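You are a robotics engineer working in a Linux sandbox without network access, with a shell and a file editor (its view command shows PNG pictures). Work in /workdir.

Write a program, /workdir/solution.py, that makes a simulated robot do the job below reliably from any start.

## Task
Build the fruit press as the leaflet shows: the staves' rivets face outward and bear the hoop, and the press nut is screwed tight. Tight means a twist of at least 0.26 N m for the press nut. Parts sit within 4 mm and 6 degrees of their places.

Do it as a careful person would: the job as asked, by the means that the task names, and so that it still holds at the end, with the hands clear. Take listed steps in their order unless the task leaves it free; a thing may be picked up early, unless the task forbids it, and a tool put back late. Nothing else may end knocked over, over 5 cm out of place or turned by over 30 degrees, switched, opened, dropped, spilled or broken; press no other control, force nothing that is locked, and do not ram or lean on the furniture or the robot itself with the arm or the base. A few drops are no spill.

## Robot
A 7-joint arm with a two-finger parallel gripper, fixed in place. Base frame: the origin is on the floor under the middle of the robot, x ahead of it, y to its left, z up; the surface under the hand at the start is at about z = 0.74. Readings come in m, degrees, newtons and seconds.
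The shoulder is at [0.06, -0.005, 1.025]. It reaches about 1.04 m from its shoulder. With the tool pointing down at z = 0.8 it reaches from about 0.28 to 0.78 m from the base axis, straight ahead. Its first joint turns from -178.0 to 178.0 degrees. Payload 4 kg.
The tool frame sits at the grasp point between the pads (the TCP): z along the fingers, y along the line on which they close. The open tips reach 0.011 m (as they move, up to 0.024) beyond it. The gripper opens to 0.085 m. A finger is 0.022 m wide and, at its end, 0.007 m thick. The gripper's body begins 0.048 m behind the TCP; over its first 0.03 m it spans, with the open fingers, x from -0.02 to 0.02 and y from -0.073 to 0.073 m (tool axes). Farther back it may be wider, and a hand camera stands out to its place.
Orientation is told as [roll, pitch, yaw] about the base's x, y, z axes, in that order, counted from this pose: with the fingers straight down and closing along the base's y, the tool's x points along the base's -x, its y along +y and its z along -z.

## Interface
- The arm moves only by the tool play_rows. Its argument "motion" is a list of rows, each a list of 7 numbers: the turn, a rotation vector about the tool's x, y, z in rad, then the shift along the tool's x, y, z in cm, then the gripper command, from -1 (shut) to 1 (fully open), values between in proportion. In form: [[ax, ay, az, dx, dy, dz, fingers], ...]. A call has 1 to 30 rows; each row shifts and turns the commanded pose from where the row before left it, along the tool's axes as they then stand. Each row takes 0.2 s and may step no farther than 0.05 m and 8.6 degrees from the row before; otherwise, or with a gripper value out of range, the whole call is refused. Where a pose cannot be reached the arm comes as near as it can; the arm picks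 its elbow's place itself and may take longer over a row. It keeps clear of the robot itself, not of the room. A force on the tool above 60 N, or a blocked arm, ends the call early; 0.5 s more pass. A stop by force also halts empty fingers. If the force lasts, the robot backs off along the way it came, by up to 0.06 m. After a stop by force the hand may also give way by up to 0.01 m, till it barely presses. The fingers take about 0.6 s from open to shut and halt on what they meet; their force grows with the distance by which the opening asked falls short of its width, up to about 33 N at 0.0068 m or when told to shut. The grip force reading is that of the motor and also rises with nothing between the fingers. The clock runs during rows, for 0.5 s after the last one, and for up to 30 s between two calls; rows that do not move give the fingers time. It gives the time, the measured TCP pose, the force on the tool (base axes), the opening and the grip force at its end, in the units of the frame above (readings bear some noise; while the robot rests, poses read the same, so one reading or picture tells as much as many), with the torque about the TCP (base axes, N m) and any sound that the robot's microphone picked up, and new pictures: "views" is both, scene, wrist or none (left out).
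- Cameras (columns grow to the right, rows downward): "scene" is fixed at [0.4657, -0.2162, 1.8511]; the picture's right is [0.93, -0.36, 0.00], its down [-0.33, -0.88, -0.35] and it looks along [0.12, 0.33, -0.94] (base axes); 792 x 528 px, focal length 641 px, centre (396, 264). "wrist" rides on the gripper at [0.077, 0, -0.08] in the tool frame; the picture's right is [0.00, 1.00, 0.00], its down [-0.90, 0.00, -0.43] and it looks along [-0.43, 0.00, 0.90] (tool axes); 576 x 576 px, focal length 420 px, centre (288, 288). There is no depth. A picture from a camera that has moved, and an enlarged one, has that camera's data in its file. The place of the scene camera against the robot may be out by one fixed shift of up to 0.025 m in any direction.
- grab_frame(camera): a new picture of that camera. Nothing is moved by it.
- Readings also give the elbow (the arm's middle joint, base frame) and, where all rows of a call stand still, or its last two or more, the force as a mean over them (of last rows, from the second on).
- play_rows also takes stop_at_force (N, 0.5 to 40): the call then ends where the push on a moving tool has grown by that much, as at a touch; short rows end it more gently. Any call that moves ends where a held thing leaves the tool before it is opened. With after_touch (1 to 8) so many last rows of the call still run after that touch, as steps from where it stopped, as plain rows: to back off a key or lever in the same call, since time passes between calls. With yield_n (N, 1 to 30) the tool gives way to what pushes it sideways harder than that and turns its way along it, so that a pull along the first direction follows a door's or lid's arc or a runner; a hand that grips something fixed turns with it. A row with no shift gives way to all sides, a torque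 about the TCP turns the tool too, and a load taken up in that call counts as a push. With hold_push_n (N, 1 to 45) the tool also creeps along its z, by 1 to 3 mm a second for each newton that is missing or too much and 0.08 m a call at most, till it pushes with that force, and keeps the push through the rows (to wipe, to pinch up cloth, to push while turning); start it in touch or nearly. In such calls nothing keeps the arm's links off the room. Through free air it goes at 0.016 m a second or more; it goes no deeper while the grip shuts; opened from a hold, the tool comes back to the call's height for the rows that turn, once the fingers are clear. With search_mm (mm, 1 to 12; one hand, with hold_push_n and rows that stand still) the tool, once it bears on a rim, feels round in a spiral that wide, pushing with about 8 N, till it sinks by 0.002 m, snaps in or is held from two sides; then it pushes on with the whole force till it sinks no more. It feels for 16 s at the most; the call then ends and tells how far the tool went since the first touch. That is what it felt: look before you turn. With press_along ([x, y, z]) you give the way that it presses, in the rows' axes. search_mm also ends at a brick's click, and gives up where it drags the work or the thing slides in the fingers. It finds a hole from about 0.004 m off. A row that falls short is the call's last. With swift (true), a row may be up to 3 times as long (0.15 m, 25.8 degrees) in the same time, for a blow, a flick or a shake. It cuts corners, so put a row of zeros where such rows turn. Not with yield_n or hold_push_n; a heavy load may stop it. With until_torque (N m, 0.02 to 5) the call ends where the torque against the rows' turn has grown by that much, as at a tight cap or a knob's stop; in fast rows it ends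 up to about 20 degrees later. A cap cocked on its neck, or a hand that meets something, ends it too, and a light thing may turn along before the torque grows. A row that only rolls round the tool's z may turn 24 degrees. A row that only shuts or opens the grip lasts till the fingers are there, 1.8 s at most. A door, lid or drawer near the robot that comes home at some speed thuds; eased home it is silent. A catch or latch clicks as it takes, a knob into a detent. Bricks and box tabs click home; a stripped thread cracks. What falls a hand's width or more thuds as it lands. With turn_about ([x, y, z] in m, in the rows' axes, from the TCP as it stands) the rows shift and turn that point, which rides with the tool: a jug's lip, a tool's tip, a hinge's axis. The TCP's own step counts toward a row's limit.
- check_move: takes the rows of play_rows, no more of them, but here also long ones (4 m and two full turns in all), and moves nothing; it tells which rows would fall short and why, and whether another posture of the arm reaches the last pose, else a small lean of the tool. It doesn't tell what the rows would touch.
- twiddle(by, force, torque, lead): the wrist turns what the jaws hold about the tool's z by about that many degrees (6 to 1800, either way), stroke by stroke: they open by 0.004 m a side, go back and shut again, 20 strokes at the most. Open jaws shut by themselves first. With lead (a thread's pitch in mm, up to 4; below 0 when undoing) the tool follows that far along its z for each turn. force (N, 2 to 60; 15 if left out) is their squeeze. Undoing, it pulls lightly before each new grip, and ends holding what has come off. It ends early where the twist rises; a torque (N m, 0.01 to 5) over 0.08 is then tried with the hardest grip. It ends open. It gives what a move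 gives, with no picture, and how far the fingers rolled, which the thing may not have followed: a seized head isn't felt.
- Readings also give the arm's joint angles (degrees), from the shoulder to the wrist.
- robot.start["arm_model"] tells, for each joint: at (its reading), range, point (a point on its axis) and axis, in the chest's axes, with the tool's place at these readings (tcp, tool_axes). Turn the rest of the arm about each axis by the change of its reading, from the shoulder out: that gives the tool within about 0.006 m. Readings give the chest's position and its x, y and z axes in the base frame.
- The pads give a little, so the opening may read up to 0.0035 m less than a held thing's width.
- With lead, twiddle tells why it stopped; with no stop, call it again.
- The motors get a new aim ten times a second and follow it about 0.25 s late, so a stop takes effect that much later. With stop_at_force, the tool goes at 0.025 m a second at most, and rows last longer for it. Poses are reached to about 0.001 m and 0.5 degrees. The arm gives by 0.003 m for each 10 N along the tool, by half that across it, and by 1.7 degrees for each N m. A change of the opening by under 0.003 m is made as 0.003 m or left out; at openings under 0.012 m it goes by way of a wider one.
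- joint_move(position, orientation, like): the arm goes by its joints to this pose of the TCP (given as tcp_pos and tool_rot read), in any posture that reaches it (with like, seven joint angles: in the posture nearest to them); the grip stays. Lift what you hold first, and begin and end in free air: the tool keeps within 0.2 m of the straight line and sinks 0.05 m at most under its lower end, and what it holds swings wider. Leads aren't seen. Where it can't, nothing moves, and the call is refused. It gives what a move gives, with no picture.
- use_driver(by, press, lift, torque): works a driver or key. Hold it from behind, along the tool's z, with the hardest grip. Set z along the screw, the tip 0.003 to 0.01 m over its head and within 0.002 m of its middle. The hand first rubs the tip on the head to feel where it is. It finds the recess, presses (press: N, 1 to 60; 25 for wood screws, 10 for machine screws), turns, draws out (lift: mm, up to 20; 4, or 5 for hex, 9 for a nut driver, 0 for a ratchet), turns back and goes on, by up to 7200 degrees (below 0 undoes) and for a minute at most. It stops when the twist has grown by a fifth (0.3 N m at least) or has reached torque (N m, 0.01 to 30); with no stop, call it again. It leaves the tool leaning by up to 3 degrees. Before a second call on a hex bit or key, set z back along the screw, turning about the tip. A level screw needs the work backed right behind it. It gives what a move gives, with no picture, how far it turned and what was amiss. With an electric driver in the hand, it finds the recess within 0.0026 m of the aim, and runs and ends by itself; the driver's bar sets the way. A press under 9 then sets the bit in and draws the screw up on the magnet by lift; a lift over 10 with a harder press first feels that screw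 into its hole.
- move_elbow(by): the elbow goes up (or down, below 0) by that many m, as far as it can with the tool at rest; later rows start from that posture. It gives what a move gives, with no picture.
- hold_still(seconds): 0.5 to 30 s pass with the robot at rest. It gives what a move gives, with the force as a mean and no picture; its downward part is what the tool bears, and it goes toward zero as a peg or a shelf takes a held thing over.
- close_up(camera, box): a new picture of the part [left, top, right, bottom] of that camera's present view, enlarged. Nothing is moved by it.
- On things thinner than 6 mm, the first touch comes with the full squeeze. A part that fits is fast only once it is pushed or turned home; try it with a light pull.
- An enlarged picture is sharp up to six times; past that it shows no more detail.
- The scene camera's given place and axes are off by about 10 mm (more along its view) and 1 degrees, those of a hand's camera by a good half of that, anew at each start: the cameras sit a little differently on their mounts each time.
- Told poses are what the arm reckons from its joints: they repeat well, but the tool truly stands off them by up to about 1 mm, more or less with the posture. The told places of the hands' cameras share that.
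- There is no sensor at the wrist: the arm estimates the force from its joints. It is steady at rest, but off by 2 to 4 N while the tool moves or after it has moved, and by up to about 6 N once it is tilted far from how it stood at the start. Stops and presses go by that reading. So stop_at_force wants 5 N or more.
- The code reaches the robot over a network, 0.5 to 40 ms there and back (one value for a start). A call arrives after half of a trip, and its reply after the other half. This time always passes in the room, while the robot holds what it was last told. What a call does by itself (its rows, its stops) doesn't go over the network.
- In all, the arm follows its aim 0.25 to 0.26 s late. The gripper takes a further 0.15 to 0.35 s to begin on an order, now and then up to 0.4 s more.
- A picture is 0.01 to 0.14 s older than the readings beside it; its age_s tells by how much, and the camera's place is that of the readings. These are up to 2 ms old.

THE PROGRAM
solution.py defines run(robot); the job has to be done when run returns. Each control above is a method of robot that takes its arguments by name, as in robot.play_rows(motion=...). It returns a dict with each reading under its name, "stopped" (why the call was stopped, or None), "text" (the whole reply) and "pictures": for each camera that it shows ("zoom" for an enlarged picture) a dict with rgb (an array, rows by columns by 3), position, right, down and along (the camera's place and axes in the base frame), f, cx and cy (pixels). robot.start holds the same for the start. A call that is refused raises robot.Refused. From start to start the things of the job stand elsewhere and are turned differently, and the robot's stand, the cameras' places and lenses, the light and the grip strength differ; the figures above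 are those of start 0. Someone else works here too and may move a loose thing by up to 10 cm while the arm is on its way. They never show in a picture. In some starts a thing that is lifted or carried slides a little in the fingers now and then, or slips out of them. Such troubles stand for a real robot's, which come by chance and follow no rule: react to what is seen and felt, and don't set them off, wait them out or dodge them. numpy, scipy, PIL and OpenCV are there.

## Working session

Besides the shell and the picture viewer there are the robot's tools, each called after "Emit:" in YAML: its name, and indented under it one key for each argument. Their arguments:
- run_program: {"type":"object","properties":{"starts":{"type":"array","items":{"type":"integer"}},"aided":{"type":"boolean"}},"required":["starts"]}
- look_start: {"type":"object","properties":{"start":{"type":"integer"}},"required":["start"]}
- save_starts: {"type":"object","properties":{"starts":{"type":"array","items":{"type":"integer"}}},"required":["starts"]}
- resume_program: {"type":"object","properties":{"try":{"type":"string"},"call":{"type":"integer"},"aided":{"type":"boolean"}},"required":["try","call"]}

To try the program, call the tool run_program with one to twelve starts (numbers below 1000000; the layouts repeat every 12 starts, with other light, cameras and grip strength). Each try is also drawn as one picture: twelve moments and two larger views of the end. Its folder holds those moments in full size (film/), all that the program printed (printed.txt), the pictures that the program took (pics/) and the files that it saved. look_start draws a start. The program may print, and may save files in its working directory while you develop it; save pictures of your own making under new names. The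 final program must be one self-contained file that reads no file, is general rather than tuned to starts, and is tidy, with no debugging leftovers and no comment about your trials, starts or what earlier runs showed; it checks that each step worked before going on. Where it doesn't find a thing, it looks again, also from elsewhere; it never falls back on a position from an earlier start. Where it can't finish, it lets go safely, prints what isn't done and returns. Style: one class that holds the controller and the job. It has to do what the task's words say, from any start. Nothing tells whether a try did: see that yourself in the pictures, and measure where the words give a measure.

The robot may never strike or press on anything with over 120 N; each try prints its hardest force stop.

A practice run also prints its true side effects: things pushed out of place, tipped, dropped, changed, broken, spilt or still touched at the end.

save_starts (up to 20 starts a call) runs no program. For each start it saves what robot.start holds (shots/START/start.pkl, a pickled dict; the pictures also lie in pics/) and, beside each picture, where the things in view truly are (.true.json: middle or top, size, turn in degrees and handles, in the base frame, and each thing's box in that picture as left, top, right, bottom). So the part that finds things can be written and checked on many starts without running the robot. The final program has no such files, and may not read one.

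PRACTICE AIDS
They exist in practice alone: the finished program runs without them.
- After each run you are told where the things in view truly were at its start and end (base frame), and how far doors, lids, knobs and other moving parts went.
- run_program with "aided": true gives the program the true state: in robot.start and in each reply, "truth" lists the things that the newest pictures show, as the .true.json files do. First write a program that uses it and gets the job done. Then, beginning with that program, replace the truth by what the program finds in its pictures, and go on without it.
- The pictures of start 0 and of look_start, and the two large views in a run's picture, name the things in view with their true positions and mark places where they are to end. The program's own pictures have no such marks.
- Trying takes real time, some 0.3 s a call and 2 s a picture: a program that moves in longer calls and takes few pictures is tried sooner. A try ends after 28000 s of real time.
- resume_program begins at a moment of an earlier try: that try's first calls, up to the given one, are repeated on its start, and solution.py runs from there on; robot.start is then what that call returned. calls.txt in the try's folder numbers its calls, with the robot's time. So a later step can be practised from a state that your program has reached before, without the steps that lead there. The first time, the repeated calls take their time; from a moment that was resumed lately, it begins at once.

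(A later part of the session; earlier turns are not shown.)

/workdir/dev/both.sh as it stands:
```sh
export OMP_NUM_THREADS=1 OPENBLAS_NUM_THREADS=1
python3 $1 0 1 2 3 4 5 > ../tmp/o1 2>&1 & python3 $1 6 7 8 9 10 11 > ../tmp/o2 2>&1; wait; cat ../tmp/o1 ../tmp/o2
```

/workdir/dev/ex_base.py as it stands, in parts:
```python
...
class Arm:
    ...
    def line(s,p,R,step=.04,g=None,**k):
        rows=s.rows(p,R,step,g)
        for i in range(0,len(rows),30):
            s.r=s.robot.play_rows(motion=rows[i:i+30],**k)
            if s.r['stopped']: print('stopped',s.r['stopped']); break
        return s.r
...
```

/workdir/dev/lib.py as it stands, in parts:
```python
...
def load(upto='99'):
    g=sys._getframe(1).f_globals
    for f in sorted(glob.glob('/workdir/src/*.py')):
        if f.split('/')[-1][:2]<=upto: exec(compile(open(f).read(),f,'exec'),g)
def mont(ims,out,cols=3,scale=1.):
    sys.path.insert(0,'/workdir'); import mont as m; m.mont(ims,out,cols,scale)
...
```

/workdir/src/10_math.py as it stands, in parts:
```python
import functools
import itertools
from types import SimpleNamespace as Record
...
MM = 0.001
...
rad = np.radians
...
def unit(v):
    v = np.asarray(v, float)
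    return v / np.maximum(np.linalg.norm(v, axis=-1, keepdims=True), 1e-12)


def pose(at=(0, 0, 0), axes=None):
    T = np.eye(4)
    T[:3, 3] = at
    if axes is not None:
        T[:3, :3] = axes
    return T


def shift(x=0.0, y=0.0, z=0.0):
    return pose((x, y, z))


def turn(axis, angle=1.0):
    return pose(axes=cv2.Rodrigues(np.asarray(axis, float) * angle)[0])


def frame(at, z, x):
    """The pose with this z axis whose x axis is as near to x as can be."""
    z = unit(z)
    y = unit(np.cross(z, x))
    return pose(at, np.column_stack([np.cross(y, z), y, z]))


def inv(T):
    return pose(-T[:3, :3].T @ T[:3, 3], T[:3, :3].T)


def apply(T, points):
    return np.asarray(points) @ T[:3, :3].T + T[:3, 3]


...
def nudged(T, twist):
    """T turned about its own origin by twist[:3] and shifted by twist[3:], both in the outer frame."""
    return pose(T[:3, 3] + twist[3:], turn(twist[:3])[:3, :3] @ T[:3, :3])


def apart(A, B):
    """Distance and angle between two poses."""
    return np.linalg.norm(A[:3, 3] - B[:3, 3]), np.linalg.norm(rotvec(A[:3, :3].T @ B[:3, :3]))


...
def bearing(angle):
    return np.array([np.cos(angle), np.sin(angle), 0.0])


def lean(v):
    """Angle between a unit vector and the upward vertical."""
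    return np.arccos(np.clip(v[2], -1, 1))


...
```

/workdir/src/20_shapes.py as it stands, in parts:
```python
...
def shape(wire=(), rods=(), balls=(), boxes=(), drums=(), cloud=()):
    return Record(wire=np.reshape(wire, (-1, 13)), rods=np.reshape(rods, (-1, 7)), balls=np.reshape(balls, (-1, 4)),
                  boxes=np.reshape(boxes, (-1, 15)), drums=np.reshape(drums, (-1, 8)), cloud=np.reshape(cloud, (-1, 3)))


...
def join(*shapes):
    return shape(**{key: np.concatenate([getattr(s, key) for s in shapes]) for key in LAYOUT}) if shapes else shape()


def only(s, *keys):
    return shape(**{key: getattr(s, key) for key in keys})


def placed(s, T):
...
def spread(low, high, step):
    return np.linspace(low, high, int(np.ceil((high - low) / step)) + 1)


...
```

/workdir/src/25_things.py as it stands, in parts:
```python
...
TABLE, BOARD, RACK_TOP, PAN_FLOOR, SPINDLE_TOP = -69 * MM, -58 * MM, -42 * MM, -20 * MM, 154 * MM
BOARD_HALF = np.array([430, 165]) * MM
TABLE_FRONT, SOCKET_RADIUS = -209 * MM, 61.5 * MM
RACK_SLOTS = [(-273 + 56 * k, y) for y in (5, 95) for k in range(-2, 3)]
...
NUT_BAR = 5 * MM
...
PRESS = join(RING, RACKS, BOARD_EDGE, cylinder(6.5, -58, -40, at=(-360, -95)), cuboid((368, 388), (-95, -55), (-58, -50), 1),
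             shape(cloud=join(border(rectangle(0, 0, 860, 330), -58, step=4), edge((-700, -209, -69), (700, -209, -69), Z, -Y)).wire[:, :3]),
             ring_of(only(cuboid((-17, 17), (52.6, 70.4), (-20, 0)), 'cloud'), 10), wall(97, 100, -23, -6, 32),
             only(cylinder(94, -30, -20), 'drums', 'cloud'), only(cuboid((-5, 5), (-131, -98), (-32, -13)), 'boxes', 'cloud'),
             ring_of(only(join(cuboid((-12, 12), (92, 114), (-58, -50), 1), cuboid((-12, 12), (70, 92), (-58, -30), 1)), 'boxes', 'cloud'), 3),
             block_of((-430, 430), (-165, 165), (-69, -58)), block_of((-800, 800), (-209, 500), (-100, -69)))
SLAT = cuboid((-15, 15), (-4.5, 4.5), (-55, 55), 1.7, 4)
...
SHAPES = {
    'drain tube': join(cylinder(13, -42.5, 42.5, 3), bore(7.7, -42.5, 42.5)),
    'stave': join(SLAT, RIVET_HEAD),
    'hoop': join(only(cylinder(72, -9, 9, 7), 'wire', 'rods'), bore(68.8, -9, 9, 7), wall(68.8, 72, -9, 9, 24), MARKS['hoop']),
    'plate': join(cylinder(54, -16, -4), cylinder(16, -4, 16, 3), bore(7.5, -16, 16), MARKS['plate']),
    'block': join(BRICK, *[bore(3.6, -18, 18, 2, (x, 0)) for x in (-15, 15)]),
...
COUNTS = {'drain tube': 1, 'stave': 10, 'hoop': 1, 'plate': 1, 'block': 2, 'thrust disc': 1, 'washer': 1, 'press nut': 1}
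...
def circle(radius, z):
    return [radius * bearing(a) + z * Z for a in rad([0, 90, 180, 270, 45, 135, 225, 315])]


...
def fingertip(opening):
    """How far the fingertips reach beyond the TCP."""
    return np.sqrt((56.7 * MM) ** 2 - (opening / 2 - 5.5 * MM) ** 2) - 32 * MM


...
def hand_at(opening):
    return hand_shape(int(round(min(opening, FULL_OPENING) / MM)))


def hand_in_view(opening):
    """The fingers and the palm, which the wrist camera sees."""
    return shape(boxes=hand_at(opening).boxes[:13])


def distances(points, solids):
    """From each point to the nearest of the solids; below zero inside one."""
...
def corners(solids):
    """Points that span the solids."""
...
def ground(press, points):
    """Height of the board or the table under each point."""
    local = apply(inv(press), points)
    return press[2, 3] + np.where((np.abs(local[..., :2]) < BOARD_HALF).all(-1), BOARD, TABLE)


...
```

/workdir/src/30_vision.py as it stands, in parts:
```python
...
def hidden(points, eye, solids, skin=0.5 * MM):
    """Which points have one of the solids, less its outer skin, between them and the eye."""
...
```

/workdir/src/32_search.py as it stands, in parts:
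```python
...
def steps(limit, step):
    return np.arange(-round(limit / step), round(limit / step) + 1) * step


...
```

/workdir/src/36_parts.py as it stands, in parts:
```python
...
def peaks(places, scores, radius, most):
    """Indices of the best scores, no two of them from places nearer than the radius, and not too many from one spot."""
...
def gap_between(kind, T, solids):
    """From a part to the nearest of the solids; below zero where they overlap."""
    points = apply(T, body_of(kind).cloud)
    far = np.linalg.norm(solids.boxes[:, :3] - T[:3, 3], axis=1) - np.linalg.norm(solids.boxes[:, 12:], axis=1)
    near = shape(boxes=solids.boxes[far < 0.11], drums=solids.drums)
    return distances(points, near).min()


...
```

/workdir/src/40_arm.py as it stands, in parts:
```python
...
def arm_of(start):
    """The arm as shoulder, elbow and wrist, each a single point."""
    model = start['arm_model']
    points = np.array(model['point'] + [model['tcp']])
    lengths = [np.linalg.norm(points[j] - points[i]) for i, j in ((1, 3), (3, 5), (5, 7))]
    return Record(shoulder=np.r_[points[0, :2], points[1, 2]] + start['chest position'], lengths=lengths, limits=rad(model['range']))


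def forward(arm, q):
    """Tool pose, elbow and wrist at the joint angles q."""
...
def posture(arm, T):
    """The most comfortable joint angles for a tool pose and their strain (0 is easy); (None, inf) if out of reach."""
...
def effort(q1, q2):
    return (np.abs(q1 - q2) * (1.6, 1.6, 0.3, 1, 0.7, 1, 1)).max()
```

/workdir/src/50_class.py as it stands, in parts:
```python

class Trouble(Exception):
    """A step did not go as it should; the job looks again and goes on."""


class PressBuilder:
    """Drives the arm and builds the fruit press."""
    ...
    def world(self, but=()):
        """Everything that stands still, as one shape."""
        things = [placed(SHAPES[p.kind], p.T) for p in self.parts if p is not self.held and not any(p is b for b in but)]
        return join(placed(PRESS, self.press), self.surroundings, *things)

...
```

View /workdir/start0/pics/000_scene.png

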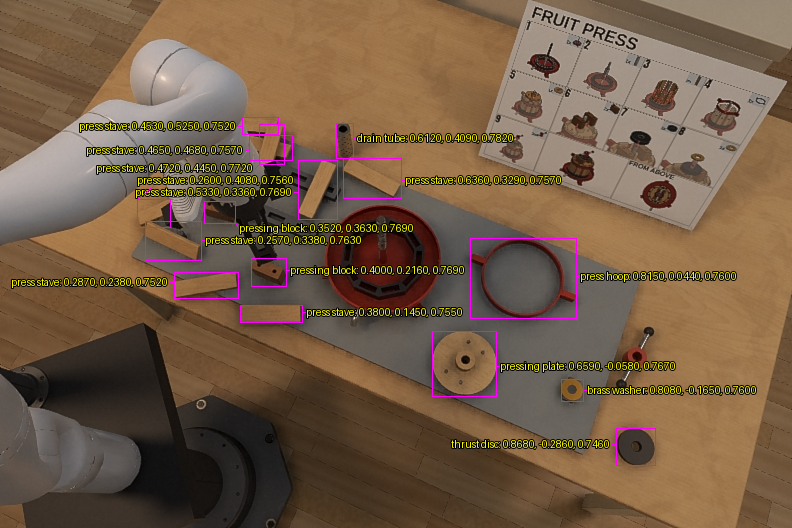

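```bash
cd /workdir; cat > src/45_grasps.py <<'EOF'


# ---------------------------------------------------------------- grasps
# A grasp is a line along which the hand comes in. Its pose has the fingertips level with an anchor in the part;
# the depth is how far they go on past it.

DEPTHS = np.arange(-12, 37) * MM
WIDE_GAP, NARROW_GAP = 7 * MM, 3.5 * MM
STEEPEST = rad(68)


def pinch(width, anchors, xs, zs, cost=0.0, at=np.eye(4)):
    """A way to close on a part along the y axis of the frame at; xs and zs span the patch that the pads can touch."""
    patch = np.stack(np.meshgrid(spread(*xs, 2.0), [0], spread(*zs, 1.5)), -1).reshape(-1, 3)
    return Record(width=width * MM, anchors=[np.array([x, 0, z]) * MM for x, z in anchors], patch=patch * MM, cost=cost, at=at)


def all_round(width, heights, zs):
    return [pinch(width, [(0, z) for z in heights], (0, 0), zs, at=turn(Z, k * np.pi / 12)) for k in range(12)]


PINCHES = {
    'drain tube': all_round(26, (-32, -16, 0, 16, 32), (-42, 42)),
    'stave': [pinch(30, [(0, z) for z in (-44, -30, -15, 0, 15, 30, 44)], (-3, 3), (-53, 53), at=turn(Z, np.pi / 2)),
              pinch(9, [(0, z) for z in (-44, -20, 0, 44)], (-13, 13), (-53, 53))],
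    'hoop': [pinch(12, [(side * 86, 0), (side * 90, 0)], sorted((side * 73, side * 96)), (-7, 7)) for side in (-1, 1)]
            + [pinch(4, [(0, 0)], (-8, 8), (-9, 9), 1.0, turn(Z, k * np.pi / 6) @ shift(y=70.2 * MM)) for k in range(12)],
    'plate': all_round(32, (4, 10), (-4, 16)),
    'block': [pinch(54, [(0, z) for z in (-8, 0, 8)], (-9, 9), (-16, 16), at=turn(Z, np.pi / 2)),
              pinch(22, [(x, z) for x in (-14, 0, 14) for z in (-8, 0, 8)], (-25, 25), (-16, 16)),
              pinch(36, [(0, z) for z in (-14, 0, 14)], (-9, 9), (-25, 25), at=frame((0, 0, 0), X, Y))],
    'thrust disc': all_round(58, (0,), (-6, 6)),
    'washer': all_round(36, (0,), (-1.5, 1.5)),
    'press nut': all_round(32, (0, 8), (-15, 15))
                 + [pinch(10, [(side * 31, 0)], sorted((side * 17, side * 46)), (0, 0), 1.0, shift(z=NUT_BAR) @ turn(X, k * np.pi / 12))
                    for side in (-1, 1) for k in range(12)],
}


@functools.cache
def hand_front(width, gap):
    """For each mm of the tool's x and y, how far ahead the hand reaches, with a margin, as it closes from this gap."""
    spots = np.stack(np.meshgrid(np.arange(-110, 111), np.arange(-110, 111), [0], indexing='ij'), -1)[:, :, 0] * MM
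    front = np.full(spots.shape[:2], -9.0)
    margins = np.array([1.4, 1.4, 2, 2, 2] * 2 + [4] * 7) * MM
    for opening in spread(width + 4.4 * MM, width + 2 * gap, 3 * MM):
        hand = hand_at(opening)
        for box, margin in zip(hand.boxes, margins):
            axes = box[3:12].reshape(3, 3)
            start, way = (spots - box[:3]) @ axes.T, axes[:, 2] + 1e-9
            a, b = (-box[12:] - margin - start) / way, (box[12:] + margin - start) / way
            enter, leave = np.minimum(a, b).max(-1), np.maximum(a, b).min(-1)
            front = np.maximum(front, np.where(enter < leave, leave + fingertip(width) - fingertip(opening), -9))
    for drum in hand.drums:
        front = np.maximum(front, np.where(np.linalg.norm(spots, axis=-1) < drum[7] + 6 * MM, drum[2] + drum[6] + 6 * MM, -9))
    return front


def free_depth(local, width, gap):
    """How far the hand can go on along its axis before it comes too near the points, given in the tool's frame."""
    cells = np.clip(np.rint(local[:, :2] / MM).astype(int) + 110, 0, 220)
    return (local[:, 2] - hand_front(width, gap)[cells[:, 0], cells[:, 1]]).min(initial=9.0)


def hold_costs(patch, middle, tip):
    """How poor the hold is at each depth, for a patch and the part's middle given in the tool's frame."""
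    patch = patch[np.abs(patch[:, 0]) < 11 * MM][:, ::2]
    past = tip + DEPTHS[:, None] - patch[:, 1]
    inside = np.minimum(np.minimum(past, 34 * MM - past), 11 * MM - np.abs(patch[:, 0]))
    share = (inside > 0) / np.maximum((inside > 0).sum(1, keepdims=True), 1)
    centre = share @ patch
    radius = (share * np.linalg.norm(patch - centre[:, None], axis=2)).sum(1)
    bite, lever = inside.max(1, initial=0), np.linalg.norm(centre - middle[::2], axis=1)
    on_pad = np.abs(tip + DEPTHS - centre[:, 1] - 12 * MM)
    cost = 2 * MM / (radius + MM) * (1 + lever / (50 * MM)) + 5 * np.exp(-bite / (2 * MM)) + on_pad / (60 * MM)
    return np.where(bite > 1.2 * MM, cost, np.inf)


@functools.cache
def grasps_of(kind):
    """All grasps of a part: their poses in its frame, their widths, and their costs at each depth."""
    rows = []
    for p in PINCHES[kind]:
        for (x, _, z), flip, k in itertools.product(p.anchors, (0, np.pi), range(24)):
            local = shift(x, 0, z) @ turn(Y, k * np.pi / 12) @ turn(Z, flip) @ shift(z=-fingertip(p.width))
            back = inv(p.at @ local)
            costs = p.cost + hold_costs(apply(inv(local), p.patch), back[:3, 3], fingertip(p.width))
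            costs[DEPTHS > free_depth(apply(back, SHAPES[kind].cloud), p.width, WIDE_GAP)] = np.inf
            if costs.min() < 6:
                rows.append((p.at @ local, p.width, costs))
    return Record(**dict(zip(('poses', 'widths', 'costs'), map(np.array, zip(*rows)))))
EOF
cat > dev/g1.py <<'EOF'
from lib import *
load('45')
print(len(PRESS.cloud),{k:len(s.cloud) for k,s in SHAPES.items()},len(hand_at(.03).boxes))
for k in PINCHES:
    t=time.time();g=grasps_of(k);print(k,len(g.poses),np.round(np.percentile(g.costs.min(1),[0,25,50,75]),2),round(time.time()-t,2))
d=pickle.load(open('../shots/0/start.pkl','rb'));print(arm_of(d))
EOF
cd dev; python3 g1.py
```

```text
9834 {'drain tube': 360, 'stave': 418, 'hoop': 1420, 'plate': 1165, 'block': 368, 'thrust disc': 314, 'washer': 110, 'press nut': 525} 17
drain tube 2736 [0.25 0.33 0.39 0.44] 0.8
stave 452 [0.24 0.32 0.38 0.42] 1.01
hoop 232 [0.67 0.72 1.27 1.27] 1.04
plate 376 [0.47 0.61 0.68 0.87] 0.56
block 720 [0.24 0.26 0.28 0.29] 1.53
thrust disc 576 [0.48 0.48 0.48 0.48] 0.47
washer 576 [1.02 1.02 1.02 1.02] 0.06
press nut 740 [0.25 0.31 0.92 1.52] 0.69
namespace(shoulder=array([0.0601, 0.    , 1.0247]), lengths=[np.float64(0.4207768173271907), np.float64(0.3144571353936813), np.float64(0.30950080775338856)], limits=array([[-3.05432619,  3.05432619],
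       [-2.19911486,  2.19911486],
       [-3.05432619,  3.05432619],
       [ 0.03490659,  2.53072742],
       [-3.05432619,  3.05432619],
       [-2.04203522,  2.04203522],
       [-3.05432619,  3.05432619]]))
```

```bash
cd /workdir; python3 - <<'EOF'
s=open('dev/lib.py').read()
s=s.replace("""    for f in sorted(glob.glob('/workdir/src/*.py')):
        if f.split('/')[-1][:2]<=upto: exec(compile(open(f).read(),f,'exec'),g)
""","""    import os
    txt=''.join(open(f).read() for f in sorted(glob.glob('/workdir/src/*.py')) if f.split('/')[-1][:2]<=upto)
    f=f'/workdir/tmp/all{upto}.py';open(f+str(os.getpid()),'w').write(txt);os.replace(f+str(os.getpid()),f)
    exec(compile(txt,f,'exec'),g)
""")
open('dev/lib.py','w').write(s)
s=open('src/50_class.py').read()
s=s.replace('''class Trouble(Exception):
    """A step did not go as it should; the job looks again and goes on."""


''','\n').replace('Trouble','RuntimeError')
open('src/50_class.py','w').write(s.rstrip('\n')+'\n')
EOF
cat >> src/45_grasps.py <<'EOF'


# ---------------------------------------------------------------- where parts go

# Height of each part's middle in the finished press, and the height at which its underside first meets what guides it.
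SEATS = {'drain tube': (22.5, 154), 'stave': (35, 0), 'hoop': (72.5, 90), 'plate': (81, 154), 'block': (95, 84),
         'thrust disc': (119, 154), 'washer': (126.5, 154), 'press nut': (143, 154)}
UPSIDE_DOWN = turn(X, np.pi)


def seats_of(kind, press):
    """The places of this kind of part in the press."""
    middle = press @ shift(z=SEATS[kind][0] * MM)
    if kind == 'stave':
        return [middle @ turn(Z, k * np.pi / 5) @ shift(y=SOCKET_RADIUS) for k in range(10)]
    return [middle @ shift(y=side * 32 * MM) for side in (-1, 1)] if kind == 'block' else [middle]


def likenesses(kind, count=24):
    """The turns under which a part fits its place as well as before."""
    spins = {'stave': 1, 'hoop': 2, 'plate': 2, 'block': 2}.get(kind, count)
    flips = [np.eye(4)] if kind in ('stave', 'plate', 'press nut') else [np.eye(4), UPSIDE_DOWN]
    return [turn(Z, 2 * np.pi * k / spins) @ flip for flip in flips for k in range(spins)]


def underside(kind, T):
    """How far a part reaches below its middle."""
    return -(SHAPES[kind].cloud @ T[2, :3]).min()


def way_out(kind, T, things, headroom):
    """The shifts by which a part comes free of the things round it and then rises above them; None if it is pinned."""
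    near = [s for s in things if np.linalg.norm(s.cloud - T[:3, 3], axis=1).min() < 0.16]
    floors = [min(gap_between(kind, T, s), 0) - 1.2 * MM for s in near]
    slants = [bearing(a * np.pi / 4) * np.sin(b) + Z * np.cos(b) for b in rad([30, 60, 82]) for a in range(8)]
    for first in [0.012 * Z] + [way * far for far in (0.025, 0.05) for way in slants]:
        path = [first * share for share in (0.2, 0.4, 0.7, 1)] + [first + z * Z for z in np.arange(0.008, 0.07, 0.008)]
        if all(gap_between(kind, shift(*move) @ T, s) > floor for move in path for s, floor in zip(near, floors)):
            return [first, first + Z * max(headroom(shift(*first) @ T), 0.03)]
    return None
EOF
cat > src/55_plan.py <<'EOF'

    # ------------------------------------------------------------ planning

    def headroom(self, kind, T, cloud):
        """How far a part has to rise from T to be well above what stands close by."""
        skin = apply(T, SHAPES[kind].cloud)
        near = cloud[np.abs(cloud[:, :2] - T[:2, 3]).max(1) < 0.15]
        close = np.isfinite(cKDTree(skin[::3, :2]).query(near[:, :2], distance_upper_bound=0.04)[0])
        return max(0.045, near[close, 2].max(initial=0) + 0.024 - skin[:, 2].min())

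    def site(self, kind, T, cloud, name, cost=0.0, entry=0.0, lifts=None):
        """A place where a part lies or may be put. entry is how far above it the part first meets what guides it."""
        far = np.linalg.norm(cloud[:, :2] - T[:2, 3], axis=1)
        cloud = cloud[far < np.interp(cloud[:, 2] - self.press[2, 3], (-0.03, 0.1), (0.2, 0.5))]
        lifts = lifts or [Z * self.headroom(kind, T, cloud)]
        return Record(kind=kind, T=T, name=name, cost=cost, entry=entry, lifts=lifts, cloud=cloud, known={})

    def source(self, part):
        """The site of a loose part; None if it cannot be lifted."""
        others = [placed(SHAPES[p.kind], p.T) for p in self.parts if p is not part]
        cloud = self.world([part]).cloud
        lifts = way_out(part.kind, part.T, [placed(PRESS, self.press)] + others, lambda T: self.headroom(part.kind, T, cloud))
        return lifts and self.site(part.kind, part.T, cloud, 'source', lifts=lifts)

    def vacant(self, part, T, margin):
        """Whether the part could come down to T without touching a loose part."""
        loose = [p for p in self.parts if p is not part and not p.fitted and apart(p.T, T)[0] < 0.3]
        solids = join(*[placed(SHAPES[p.kind], p.T) for p in loose])
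        return all(gap_between(part.kind, shift(z=z) @ T, solids) > margin for z in (0, 0.02, 0.04, 0.07, 0.1))

    def goal_sites(self, part):
        """The free places of a part in the press, in each way that it may be turned there."""
        kind, cloud, sites = part.kind, self.world([part]).cloud, []
        taken = [p.T[:3, 3] for p in self.parts if p.fitted and p.kind == kind and p is not part]
        for T in seats_of(kind, self.press):
            others = np.linalg.norm(np.reshape(taken, (-1, 3)) - T[:3, 3], axis=1)
            if others.min(initial=1) > 0.015 and self.vacant(part, T, MM):
                site = self.site(kind, T, cloud, 'press', entry=(SEATS[kind][1] - SEATS[kind][0]) * MM + underside(kind, T))
                site.T = shift(z=3 * MM * (kind == 'washer')) @ T
                sites += [Record(**{**vars(site), 'T': site.T @ R, 'cost': 0.3 * (R[2, 2] * part.T[2, 2] < -0.5)}) for R in likenesses(kind)]
        return sites

    def rack_sites(self, part):
        """The free slots of the racks, for a stave with its rivet end up."""
        cloud, sites = self.world([part]).cloud, []
        for x, y in RACK_SLOTS:
            T = self.press @ shift(x * MM, y * MM, BOARD + 55 * MM)
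            if self.vacant(part, T, 6 * MM):
                site = self.site('stave', T, cloud, 'rack', entry=RACK_TOP - BOARD)
                sites += [site, Record(**{**vars(site), 'T': T @ turn(Z, np.pi)})]
        return sites

    def board_sites(self, part, attitudes, most=5):
        """Roomy spots on the bare board in easy reach, for a part in each of the attitudes and turned all round."""
        kind, cloud = part.kind, self.world([part]).cloud
        spots = apply(self.press, [(x, y, BOARD) for x in steps(0.4, 0.02) for y in steps(0.14, 0.02)])
        radius = max(np.linalg.norm(apply(R, SHAPES[kind].cloud)[:, :2], axis=1).max() for R in attitudes)
        room = cKDTree(cloud[cloud[:, 2] > self.press[2, 3] + BOARD + MM, :2]).query(spots[:, :2])[0] - radius
        on_board = (np.abs(apply(inv(self.press), spots)[:, :2]) < BOARD_HALF - 0.75 * radius).all(1)
        awkward = np.abs(np.linalg.norm(spots[:, :2], axis=1) - 0.56) / 0.15 + 2 * np.exp(-room / 0.025)
        sites = []
        for k, R in itertools.product(peaks(spots, on_board * (room > 0.008) / (1 + awkward), 0.06, most), attitudes):
            site = self.site(kind, pose(spots[k] + Z * underside(kind, R)) @ R, cloud, 'board', 0.4 * awkward[k])
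            sites += [Record(**{**vars(site), 'T': nudged(site.T, np.r_[0, 0, a * np.pi / 6, 0, 0, 0])}) for a in range(12)]
        return sites

    def rough_costs(self, site, poses):
        """For many grasps at once, a lower bound of what it costs to use them at a site."""
        tools = site.T @ poses
        leans = np.arccos(np.clip(-tools[:, 2, 2], -1, 1))
        reach = np.linalg.norm(tools[:, :3, 3] - self.arm.lengths[2] * tools[:, :3, 2] - self.arm.shoulder, axis=1)
        steepest = rad(4) if (site.kind, site.name) == ('press nut', 'press') else STEEPEST
        return np.where((leans < steepest) & (reach < 0.985 * sum(self.arm.lengths[:2])), site.cost + (leans / rad(65)) ** 2, np.inf)

    def access(self, site, grasp, width):
        """How deep a grasp may go at a site with a wide and with a narrow gap, and what reaching there costs."""
        T = site.T @ grasp
        key = (np.rint(T * 2000).astype(int).tobytes(), width)
        if key not in site.known:
            site.known[key] = self.try_access(site, T, width) or (-1, -1, np.inf)
        return site.known[key]

    def try_access(self, site, T, width):
        span = apply(T, hand_corners(width))
        margin = 0.3 * MM if site.kind == 'washer' else 1.5 * MM
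        depth = ((span[:, 2] - ground(self.press, span) - margin) / -T[2, 2]).min()
        local = apply(inv(T), site.cloud)
        local = local[local[:, 2] > -0.3]
        narrow = min(depth, free_depth(local, width, NARROW_GAP))
        if narrow < DEPTHS[0]:
            return None
        there = T @ shift(z=min(narrow, 0.015))
        reached = [posture(self.arm, P) for P in (there, there @ shift(z=-STANDOFF), shift(*site.lifts[-1]) @ there)]
        if any(q is None or effort(q, reached[0][0]) > 1.2 for q, _ in reached):
            return None
        _, elbow, wrist = forward(self.arm, reached[0][0])
        forearm = shape(drums=np.r_[(elbow + wrist) / 2, unit(elbow - wrist), self.arm.lengths[1] / 2 + 0.04, 0.06])
        if distances(site.cloud[site.cloud[:, 2] > wrist[2] - 0.08], forearm).min(initial=1) < 0.01:
            return None
        above = local[site.cloud[(apply(inv(T), site.cloud)[:, 2] > -0.3), 2] > span[:, 2].min() - 0.03]
        for a, b in zip([np.zeros(3)] + site.lifts, site.lifts):
            for share in spread(0, 1, 0.009 / np.linalg.norm(b - a))[1:]:
                narrow = min(narrow, free_depth(above - (a + share * (b - a)) @ T[:3, :3], width, NARROW_GAP))
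        cost = 0.5 * max(strain for _, strain in reached)
        if site.kind == 'stave' and site.entry:
            cost += 1.5 * (1 - self.foot_in_view(site, there))
        return min(narrow, free_depth(local, width, WIDE_GAP)), narrow, cost

    def foot_in_view(self, site, tool):
        """The share of a stave's foot that the wrist camera sees just before it enters its socket or slot."""
        raised = shift(z=site.entry + 5 * MM)
        foot = apply(raised @ site.T, [(x * MM, y * MM, -0.056) for x in (-17, 0, 17) for y in (-6, 6)])
        eye = raised @ tool @ self.mount
        local = apply(inv(eye), foot)
        solids = join(placed(hand_in_view(0.02), raised @ tool), *[placed(only(SLAT, 'boxes'), p.T) for p in self.parts if p.fitted and p.kind == 'stave'])
        return np.mean((np.abs(local[:, :2]) < 0.62 * local[:, 2:]).all(1) & ~hidden(foot, eye[:3, 3], solids))

    def transfer(self, source, targets, ceiling=9.0, onward=None):
        """The cheapest way, below the ceiling, to take a part from its source to one of the targets with one grasp.

        onward(target) is the cost of going on from there."""
        grasps, best, later = grasps_of(source.kind), None, {}
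        least = grasps.costs.min(1)
        bounds = np.array([least + self.rough_costs(source, grasps.poses) + self.rough_costs(t, grasps.poses) for t in targets]).reshape(-1, len(least))
        queue = [(bounds[t, g], 0, t, g) for t, g in zip(*np.nonzero(bounds < ceiling))]
        heapq.heapify(queue)
        while queue:
            cost, stage, t, g = heapq.heappop(queue)
            if cost > ceiling:
                break
            wide, narrow, extra = self.access(source, grasps.poses[g], grasps.widths[g])
            limit = 1.0
            if stage:
                _, limit, more = self.access(targets[t], grasps.poses[g], grasps.widths[g])
                extra += more
            holds = grasps.costs[g] + np.where(DEPTHS <= wide, 0, 0.6) + np.where(DEPTHS <= min(narrow, limit), 0, np.inf)
            depth = DEPTHS[np.argmin(holds)]
            if stage == 3 or (stage == 2 and onward is None):
                return Record(source=source, target=targets[t], grasp=grasps.poses[g] @ shift(z=depth), width=grasps.widths[g],
                              gap=WIDE_GAP if depth <= wide else NARROW_GAP, cost=cost)
            if stage == 2:
                later[t] = later[t] if t in later else onward(targets[t])
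                extra += later[t]
            cost = bounds[t, g] - least[g] + holds.min() + extra
            if cost < ceiling:
                heapq.heappush(queue, (cost, stage + 1, t, g))
        return None

    def upright_sites(self, part):
        """Places where a part can wait, the right way up, for a better grasp."""
        return self.rack_sites(part) if part.kind == 'stave' else self.board_sites(part, likenesses(part.kind, 1)[::2 if part.kind in ('hoop', 'plate', 'block') else 1])

    def lying_sites(self, part):
        attitudes = {'stave': [turn(X, np.pi / 2)], 'drain tube': [turn(X, np.pi / 2)], 'block': [turn(X, np.pi / 2), turn(Y, np.pi / 2)]}
        return self.board_sites(part, attitudes[part.kind], 3) if part.kind in attitudes else []

    def onward(self, targets):
        """The cost of going on from a site to the best of the targets, as a function of the site."""
        def cost(site):
            move = self.transfer(Record(**{**vars(site), 'cost': 0.0}), targets, 7.0)
            return 0.25 * move.cost if move else np.inf
        return cost

    def plan_for(self, part):
        """The next move that brings a part nearer to its place, with the number of moves that will follow it."""
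        source = self.source(part)
        if source is None:
            return None
        goals = self.goal_sites(part)
        move, moves = part.sure and self.transfer(source, goals, 7.0), 0
        if not move or move.cost > 4.5:
            waiting = self.upright_sites(part)
            racked = part.kind == 'stave' and self.in_rack(part) and part.T[2, 2] > 0
            other = self.transfer(source, waiting, move.cost - 1.5 if move else 9.0, self.onward(goals)) if not (move and racked) else None
            move, moves = (other, 1) if other else (move, 0)
        if not move:
            move, moves = self.transfer(source, self.lying_sites(part), 9.0, self.onward(waiting)), 2
        if move:
            move.part, move.moves = part, moves
        return move

    def in_rack(self, part):
        place = apply(inv(self.press), part.T[:3, 3])
        return abs(part.T[2, 2]) > 0.98 and np.linalg.norm(np.array(RACK_SLOTS) * MM - place[:2], axis=1).min() < 8 * MM
EOF
python3 - <<'EOF'
s=open('/workdir/src/45_grasps.py').read()
s=s.replace('''def free_depth(local''','''@functools.cache
def hand_corners(width):
    """The corners of the hand as it closes on this width, with some room round those behind the fingers."""
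    points = np.concatenate([corners(hand_at(width + 2 * gap)) for gap in (0, WIDE_GAP)])
    return points + np.outer(points[:, 2] < -0.04, 4 * MM * Z)


def free_depth(local''').replace("STEEPEST = rad(68)","STEEPEST, STANDOFF = rad(68), 0.07")
open('/workdir/src/45_grasps.py','w').write(s)
s=open('/workdir/src/10_math.py').read()
s=s.replace("import itertools","import heapq\nimport itertools")
open('/workdir/src/10_math.py','w').write(s)
EOF
cat > dev/p1.py <<'EOF'
from lib import *
load('55')
def offline(s):
    d=pickle.load(open(f'/workdir/data/s{s}.pkl','rb'))
    B=PressBuilder(Record(start=pickle.load(open(f'/workdir/shots/{s}/start.pkl','rb'))))
    B.press,B.mount=d['press'],d['mount'];B.surroundings=shape(cloud=pickle.load(open(f'/workdir/data/b{s}.pkl','rb')))
    B.parts=[Record(**p) for p in pickle.load(open(f'/workdir/data/f{s}.pkl','rb'))]
    return B
def tell(B,m):
    a,b=m.part.T@m.grasp,m.target.T@m.grasp
    return f"{m.part.kind[:5]}>{m.target.name} c{m.cost:.1f} w{m.width*1000:.0f} g{m.gap*1000:.0f} l{np.degrees(lean(-a[:3,2])):.0f}/{np.degrees(lean(-b[:3,2])):.0f}"+('S' if m.source.lifts[0][2]<.99*np.linalg.norm(m.source.lifts[0]) else '')
if __name__=='__main__':
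  for s in map(int,sys.argv[1:]):
    B=offline(s);out=[];t0=time.time()
    for kind in COUNTS:
        for _ in range(40):
            todo=[p for p in B.parts if p.kind==kind and not p.fitted]
            if not todo: break
            todo.sort(key=lambda p:(not B.in_rack(p),-p.T[2,3]))
            t=time.time();m=None
            for p in todo:
                m=B.plan_for(p)
                if m: break
            if not m:
                out.append(f'!!!{kind} x{len(todo)} {np.round(apply(inv(B.press),todo[0].T[:3,3]),3)} r{np.hypot(*todo[0].T[:2,3]):.2f} {time.time()-t:.0f}s')
                for p,T in zip(todo,seats_of(kind,B.press)):p.T=T;p.fitted=True
                break
            out.append(tell(B,m)+f' {time.time()-t:.0f}s')
            m.part.T=m.target.T;m.part.fitted=m.target.name=='press';m.part.sure=True
    print(s,f'{time.time()-t0:.0f}s',' | '.join(out),flush=True)
EOF
cd dev; timeout 550 python3 p1.py 0
```

```text
0 16s drain>press c0.9 w26 g7 l30/30 2s | stave>press c0.5 w30 g7 l0/0 2s | stave>rack c3.6 w30 g7 l17/60 0s | stave>press c0.5 w30 g7 l0/0S 0s | stave>rack c1.6 w30 g7 l56/30 1s | stave>press c0.5 w30 g7 l0/0S 0s | stave>rack c3.0 w30 g7 l54/45 1s | stave>press c0.5 w30 g7 l0/0S 0s | stave>rack c2.7 w30 g7 l40/45 1s | stave>press c0.7 w9 g7 l30/30S 0s | stave>rack c4.3 w30 g7 l30/60 1s | stave>press c0.7 w9 g7 l15/15S 0s | !!!stave x4 [-0.291  0.118 -0.035] r0.65 0s | hoop>press c1.0 w12 g7 l15/15 1s | plate>press c0.9 w32 g7 l0/0 1s | block>press c0.4 w54 g7 l0/0 2s | block>press c0.3 w54 g7 l0/0 0s | thrus>press c3.7 w58 g7 l31/30 1s | washe>press c5.1 w36 g7 l14/15 1s | press>board c1.8 w32 g7 l46/45 1s | press>press c0.3 w32 g7 l0/0 0s
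```

```bash
cd /workdir; python3 - <<'EOF'
s=open('/workdir/src/45_grasps.py').read()
s=s.replace('''def all_round(width, heights, zs):
    return [pinch(width, [(0, z) for z in heights], (0, 0), zs, at=turn(Z, k * np.pi / 12)) for k in range(12)]''','''def all_round(width, heights, zs, sideways=(0,)):
    return [pinch(width, itertools.product(sideways, heights), (0, 0), zs, at=turn(Z, k * np.pi / 12)) for k in range(12)]''')
s=s.replace("all_round(58, (0,), (-6, 6))","all_round(58, (0,), (-6, 6), (-5, 0, 5))").replace("all_round(36, (0,), (-1.5, 1.5))","all_round(36, (0,), (-1.5, 1.5), (-5, 0, 5))")
s=s.replace('''    near = [s for s in things if np.linalg.norm(s.cloud - T[:3, 3], axis=1).min() < 0.16]
    floors = [min(gap_between(kind, T, s), 0) - 1.2 * MM for s in near]
''','''    gaps = [(s, gap_between(kind, T, s)) for s in things if np.linalg.norm(s.cloud - T[:3, 3], axis=1).min() < 0.16]
    limits = [(s, min(gap, 0) - 1.2 * MM) for s, gap in gaps if gap > -5 * MM]
''').replace("for move in path for s, floor in zip(near, floors)):","for move in path for s, limit in limits):").replace("s) > floor for","s) > limit for")
open('/workdir/src/45_grasps.py','w').write(s)
s=open('/workdir/src/55_plan.py').read()
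s=s.replace("z=3 * MM * (kind == 'washer')","z=5 * MM * (kind == 'washer')")
open('/workdir/src/55_plan.py','w').write(s)
EOF
cat > dev/plot.py <<'EOF'
import numpy as np,cv2
def topview(g,B,extra=(),scale=1100,centre=(0,0.02),size=(1200,560),label=True):
    im=np.full((size[1],size[0],3),255,np.uint8);Pi=g['inv'](B.press)
    def px(p):
        q=g['apply'](Pi,p);return np.c_[size[0]/2+(q[:,0]-centre[0])*scale,size[1]/2-(q[:,1]-centre[1])*scale],q[:,2]
    def draw(s,col=None):
        if not len(s.wire):return
        a,z=px(s.wire[:,:3]-s.wire[:,3:6]*.002);b,_=px(s.wire[:,:3]+s.wire[:,3:6]*.002)
        for p,q,h in zip(a,b,z):
            t=np.clip((h+.069)/.05,0,1);c=col or (int(255*t),int(120*(1-abs(2*t-1))),int(255*(1-t)))
            cv2.line(im,tuple((p*16).astype(int).tolist()),tuple((q*16).astype(int).tolist()),c,1,cv2.LINE_AA,4)
    draw(g['placed'](g['PRESS'],B.press),(170,170,170))
    for i,p in enumerate(B.parts):
        draw(g['placed'](g['SHAPES'][p.kind],p.T))
        if label: cv2.putText(im,str(i)+('' if p.sure else '?'),tuple(px(p.T[None,:3,3])[0][0].astype(int).tolist()),0,.5,(0,0,0),2)
    for s in extra: draw(s,(0,160,0))
    for r in (.78,.9):
        c,_=px(np.zeros((1,3)));cv2.circle(im,tuple(c[0].astype(int).tolist()),int(r*scale),(0,200,200),1)
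    return im
EOF
cat > dev/p2.py <<'EOF'
from p1 import *
import plot
ims=[]
for s in map(int,sys.argv[1:]):
    B=offline(s);ims.append(plot.topview(globals(),B,centre=(-.22,0.02),size=(800,620),scale=1300))
    for i,p in enumerate(B.parts):
        if p.kind!='stave':continue
        src=B.source(p);G=grasps_of('stave')
        if src is None: print(i,'pinned');continue
        r=B.rough_costs(src,G.poses);c=[]
        for g in np.flatnonzero(np.isfinite(r)):
            w,n,e=B.access(src,G.poses[g],G.widths[g]);h=np.where(DEPTHS<=n,G.costs[g],np.inf).min()
            if np.isfinite(h+e):c.append((round(h+e+r[g],1),round(G.widths[g]*1000),round(np.degrees(lean(G.poses[g][:3,2]*-1)))))
        print(i,'tilt',round(np.degrees(lean(p.T[:3,2]))),'y',round(np.degrees(lean(p.T[:3,1]))),np.round(src.lifts[0]*1000),len(c),[x for x in sorted(c) if x[2]<66][:3])
mont(ims,'/workdir/tmp/p2.png',2)
EOF
cd dev; python3 p2.py 0
```

```text
3 tilt 0 y 90 [ 0.  0. 12.] 92 [(np.float64(0.4), 9, 0), (np.float64(0.4), 9, 0), (np.float64(0.4), 30, 0)]
4 tilt 81 y 157 [ 0.  0. 12.] 38 [(np.float64(0.7), 30, 60), (np.float64(1.0), 30, 60), (np.float64(1.2), 30, 60)]
5 tilt 77 y 167 [ 0.  0. 12.] 61 [(np.float64(0.6), 30, 60), (np.float64(0.7), 30, 60), (np.float64(1.2), 30, 60)]
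6 tilt 86 y 176 [ 0.  0. 12.] 50 [(np.float64(0.8), 30, 60), (np.float64(0.8), 30, 60), (np.float64(0.9), 30, 60)]
8 tilt 90 y 179 [ 0.  0. 12.] 82 [(np.float64(2.5), 30, 60), (np.float64(2.5), 30, 60), (np.float64(2.7), 30, 60)]
10 tilt 90 y 133 [ 0.  0. 12.] 2 []
12 tilt 85 y 175 [ 0.  0. 12.] 54 []
14 pinned
15 tilt 90 y 179 [ 9.  9. 22.] 23 [(np.float64(2.3), 30, 60), (np.float64(2.3), 30, 60)]
17 tilt 98 y 168 [ 0.  0. 12.] 41 [(np.float64(1.3), 30, 60), (np.float64(1.3), 30, 60), (np.float64(1.3), 30, 60)]
```

View /workdir/tmp/p2.png

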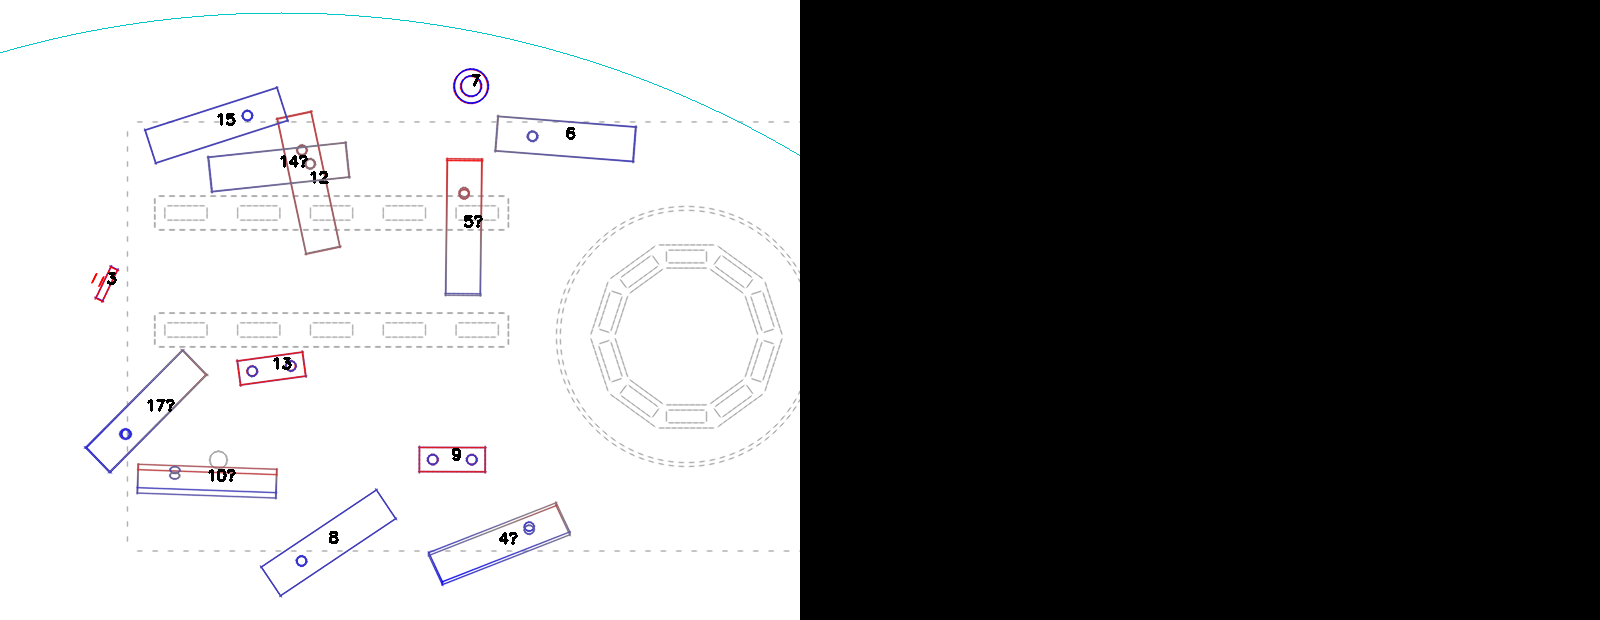

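```bash
cd /workdir; python3 - <<'EOF'
s=open('/workdir/src/55_plan.py').read()
s=s.replace("{'stave': [turn(X, np.pi / 2)],","{'stave': [turn(X, np.pi / 2), turn(X, rad(-85.7))],")
open('/workdir/src/55_plan.py','w').write(s)
s=open('/workdir/dev/p1.py').read()
s=s.replace('''                m=B.plan_for(p)
                if m: break
''','''                mm=B.plan_for(p)
                if mm and (not m or mm.cost+2*mm.moves<m.cost+2*m.moves): m=mm
                if m and m.cost+2*m.moves<5.5: break
''').replace('''out.append(tell(B,m)+f' {time.time()-t:.0f}s')''','''n+=1
            if m.cost>4 or m.target.name=='board' or 'S' in tell(B,m) or time.time()-t>5: out.append(f"#{[p is m.part for p in B.parts].index(True)} "+tell(B,m)+f' {time.time()-t:.0f}s')''').replace("out=[];","out=[];n=0;").replace("print(s,f'","print(s,n,f'")
s=s.replace('''{np.round(apply(inv(B.press),todo[0].T[:3,3]),3)} r{np.hypot(*todo[0].T[:2,3]):.2f}''','''{[(i,round(float(np.hypot(*p.T[:2,3])),2)) for i,p in enumerate(B.parts) if any(p is q for q in todo)]}''')
open('/workdir/dev/p1.py','w').write(s)
EOF
cd dev; timeout 570 sh both.sh p1.py
```

```text
0 20 19s #8 stave>rack c4.3 w30 g7 l30/60 1s | !!!stave x4 [(10, 0.42), (12, 0.65), (14, 0.66), (15, 0.7)] 1s | #1 press>board c1.8 w32 g7 l46/45 1s
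1 28 36s #14 stave>board c1.5 w30 g7 l5/4 5s | #11 stave>board c2.0 w30 g7 l1/0 3s | !!!stave x1 [(17, 0.78)] 0s | #16 hoop>board c2.6 w4 g7 l15/15 0s | #4 press>board c1.2 w32 g7 l30/30 1s
2 23 15s #15 stave>board c1.9 w30 g7 l2/11S 2s | #5 stave>rack c5.4 w30 g7 l25/60 1s | !!!stave x3 [(12, 0.84), (14, 0.8), (16, 0.86)] 1s | #11 press>board c0.6 w32 g7 l15/15 1s
3 26 18s #15 stave>board c1.7 w30 g7 l2/19 3s | #9 stave>board c2.3 w30 g7 l11/11 2s | #11 stave>rack c4.8 w30 g4 l24/60 1s | !!!press nut x1 [(14, 0.8)] 0s
4 25 29s #11 stave>press c4.9 w30 g7 l33/60 3s | #5 stave>board c1.5 w30 g7 l0/4 7s | #16 stave>board c1.7 w30 g7 l17/0 4s | !!!stave x1 [(15, 0.69)] 0s | #1 press>board c0.6 w32 g7 l15/15 1s
5 22 10s #10 stave>rack c1.5 w30 g7 l47/30S 1s | #15 stave>rack c4.3 w30 g7 l50/45 1s | !!!stave x2 [(11, 0.77), (17, 0.9)] 0s
6 30 70s #5 stave>rack c1.8 w30 g7 l13/60 6s | #9 stave>board c1.6 w30 g7 l5/4 11s | #14 stave>board c1.6 w30 g7 l7/11S 10s | #13 stave>board c2.3 w30 g7 l1/0 8s | #17 stave>board c2.4 w30 g7 l20/19 4s | #10 stave>board c4.6 w30 g4 l35/34 2s | !!!stave x1 [(7, 0.65)] 0s | #0 block>board c1.7 w54 g7 l46/45 1s
7 27 18s #15 stave>board c1.7 w30 g7 l30/34 4s | #8 stave>board c4.3 w30 g4 l45/45 1s | #11 press>board c1.0 w32 g7 l30/30 1s
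8 21 18s #15 stave>rack c2.3 w30 g7 l24/60S 3s | #13 stave>board c2.0 w30 g7 l20/19 5s | #11 stave>board c2.7 w30 g4 l5/4 2s | !!!stave x2 [(14, 0.75), (17, 0.72)] 0s
9 25 20s #10 stave>board c1.6 w30 g7 l0/4 4s | #4 stave>board c3.1 w30 g4 l10/11 2s | !!!stave x2 [(15, 0.74), (16, 0.78)] 0s | #6 press>board c1.4 w32 g7 l30/30 0s
10 26 27s #12 stave>board c1.1 w30 g7 l5/4 3s | #13 stave>board c1.6 w30 g7 l15/19 5s | #16 stave>board c2.1 w30 g7 l20/19 2s | !!!stave x1 [(14, 0.79)] 0s | #10 press>board c1.6 w32 g7 l30/30 1s
11 25 25s #11 stave>board c1.4 w30 g7 l5/4 4s | #15 stave>board c1.7 w30 g7 l11/19 6s | #14 stave>board c1.9 w30 g7 l23/34 3s | !!!stave x1 [(13, 0.54)] 0s
```

```bash
cd /workdir/dev; cat > p3.py <<'EOF'
from p1 import *
import plot
ims=[]
for a in sys.argv[1:]:
    s,idx=a.split(':');idx=list(map(int,idx.split(',')))
    B=offline(int(s));im=plot.topview(globals(),B,centre=(-.24,0.02),size=(640,520),scale=1100);cv2.putText(im,a,(5,20),0,.7,(0,0,0),2);ims.append(im)
    keep=[B.parts[i] for i in idx];B.parts=[p for p in B.parts if p.kind not in('stave','drain tube') or any(p is k for k in keep)]
    for i,p in zip(idx,keep):
        src=B.source(p);G=grasps_of(p.kind)
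        if src is None: print(s,i,'pinned');continue
        r=B.rough_costs(src,G.poses);c=[]
        for g in np.flatnonzero(np.isfinite(r)):
            w,n,e=B.access(src,G.poses[g],G.widths[g]);h=np.where(DEPTHS<=n,G.costs[g],np.inf).min()
            if np.isfinite(h+e):c.append((round(float(h+e+r[g]),1),round(G.widths[g]*1000),round(np.degrees(lean(G.poses[g][:3,2]*-1)))))
        print(s,i,'tilt',round(np.degrees(lean(p.T[:3,2]))),'y',round(np.degrees(lean(p.T[:3,1]))),'x',round(np.degrees(lean(p.T[:3,0]))),'z',round(1000*(p.T[2,3]-B.press[2,3])),'az',round(np.degrees(np.arccos(abs(unit(p.T[:2,2])@unit(p.T[:2,3]))))),np.isfinite(r).sum(),len(c),sorted(c)[:2])
mont(ims,'/workdir/tmp/p2.png',3)
EOF
python3 p3.py 0:10,12,14,15 1:17 2:12,14,16 4:15 5:11,17 6:7 8:14,17 9:15,16 10:14 11:13 3:14
```

```text
0 10 tilt 90 y 133 x 43 z -44 az 80 152 4 [(1.3, 9, 105), (1.3, 9, 105)]
0 12 tilt 85 y 175 x 88 z -35 az 14 88 54 [(0.6, 30, 90), (0.6, 30, 90)]
0 14 pinned
0 15 tilt 90 y 179 x 89 z -53 az 76 98 23 [(1.1, 30, 90), (1.1, 30, 90)]
1 17 tilt 89 y 154 x 64 z -58 az 76 32 0 []
2 12 tilt 90 y 179 x 89 z -53 az 29 52 21 [(1.6, 30, 105), (1.6, 30, 105)]
2 14 tilt 91 y 11 x 101 z -51 az 58 36 18 [(1.0, 30, 135), (1.1, 30, 135)]
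2 16 tilt 85 y 175 x 90 z -60 az 24 52 24 [(0.9, 30, 120), (0.9, 30, 120)]
4 15 tilt 86 y 175 x 89 z -49 az 65 88 0 []
5 11 tilt 90 y 39 x 51 z -44 az 72 110 0 []
5 17 tilt 90 y 18 x 108 z -61 az 89 0 0 []
6 7 tilt 85 y 174 x 93 z -49 az 59 100 0 []
8 14 tilt 91 y 159 x 111 z -58 az 59 14 0 []
8 17 tilt 90 y 23 x 113 z -59 az 81 24 0 []
9 15 tilt 88 y 165 x 104 z -47 az 75 28 0 []
9 16 tilt 77 y 167 x 93 z -52 az 88 0 0 []
10 14 tilt 86 y 176 x 90 z -49 az 86 0 0 []
11 13 tilt 94 y 7 x 96 z -49 az 25 100 0 []
3 14 tilt 90 y 8 x 98 z -54 az 38 52 23 [(1.6, 10, 104), (1.6, 10, 104)]
```

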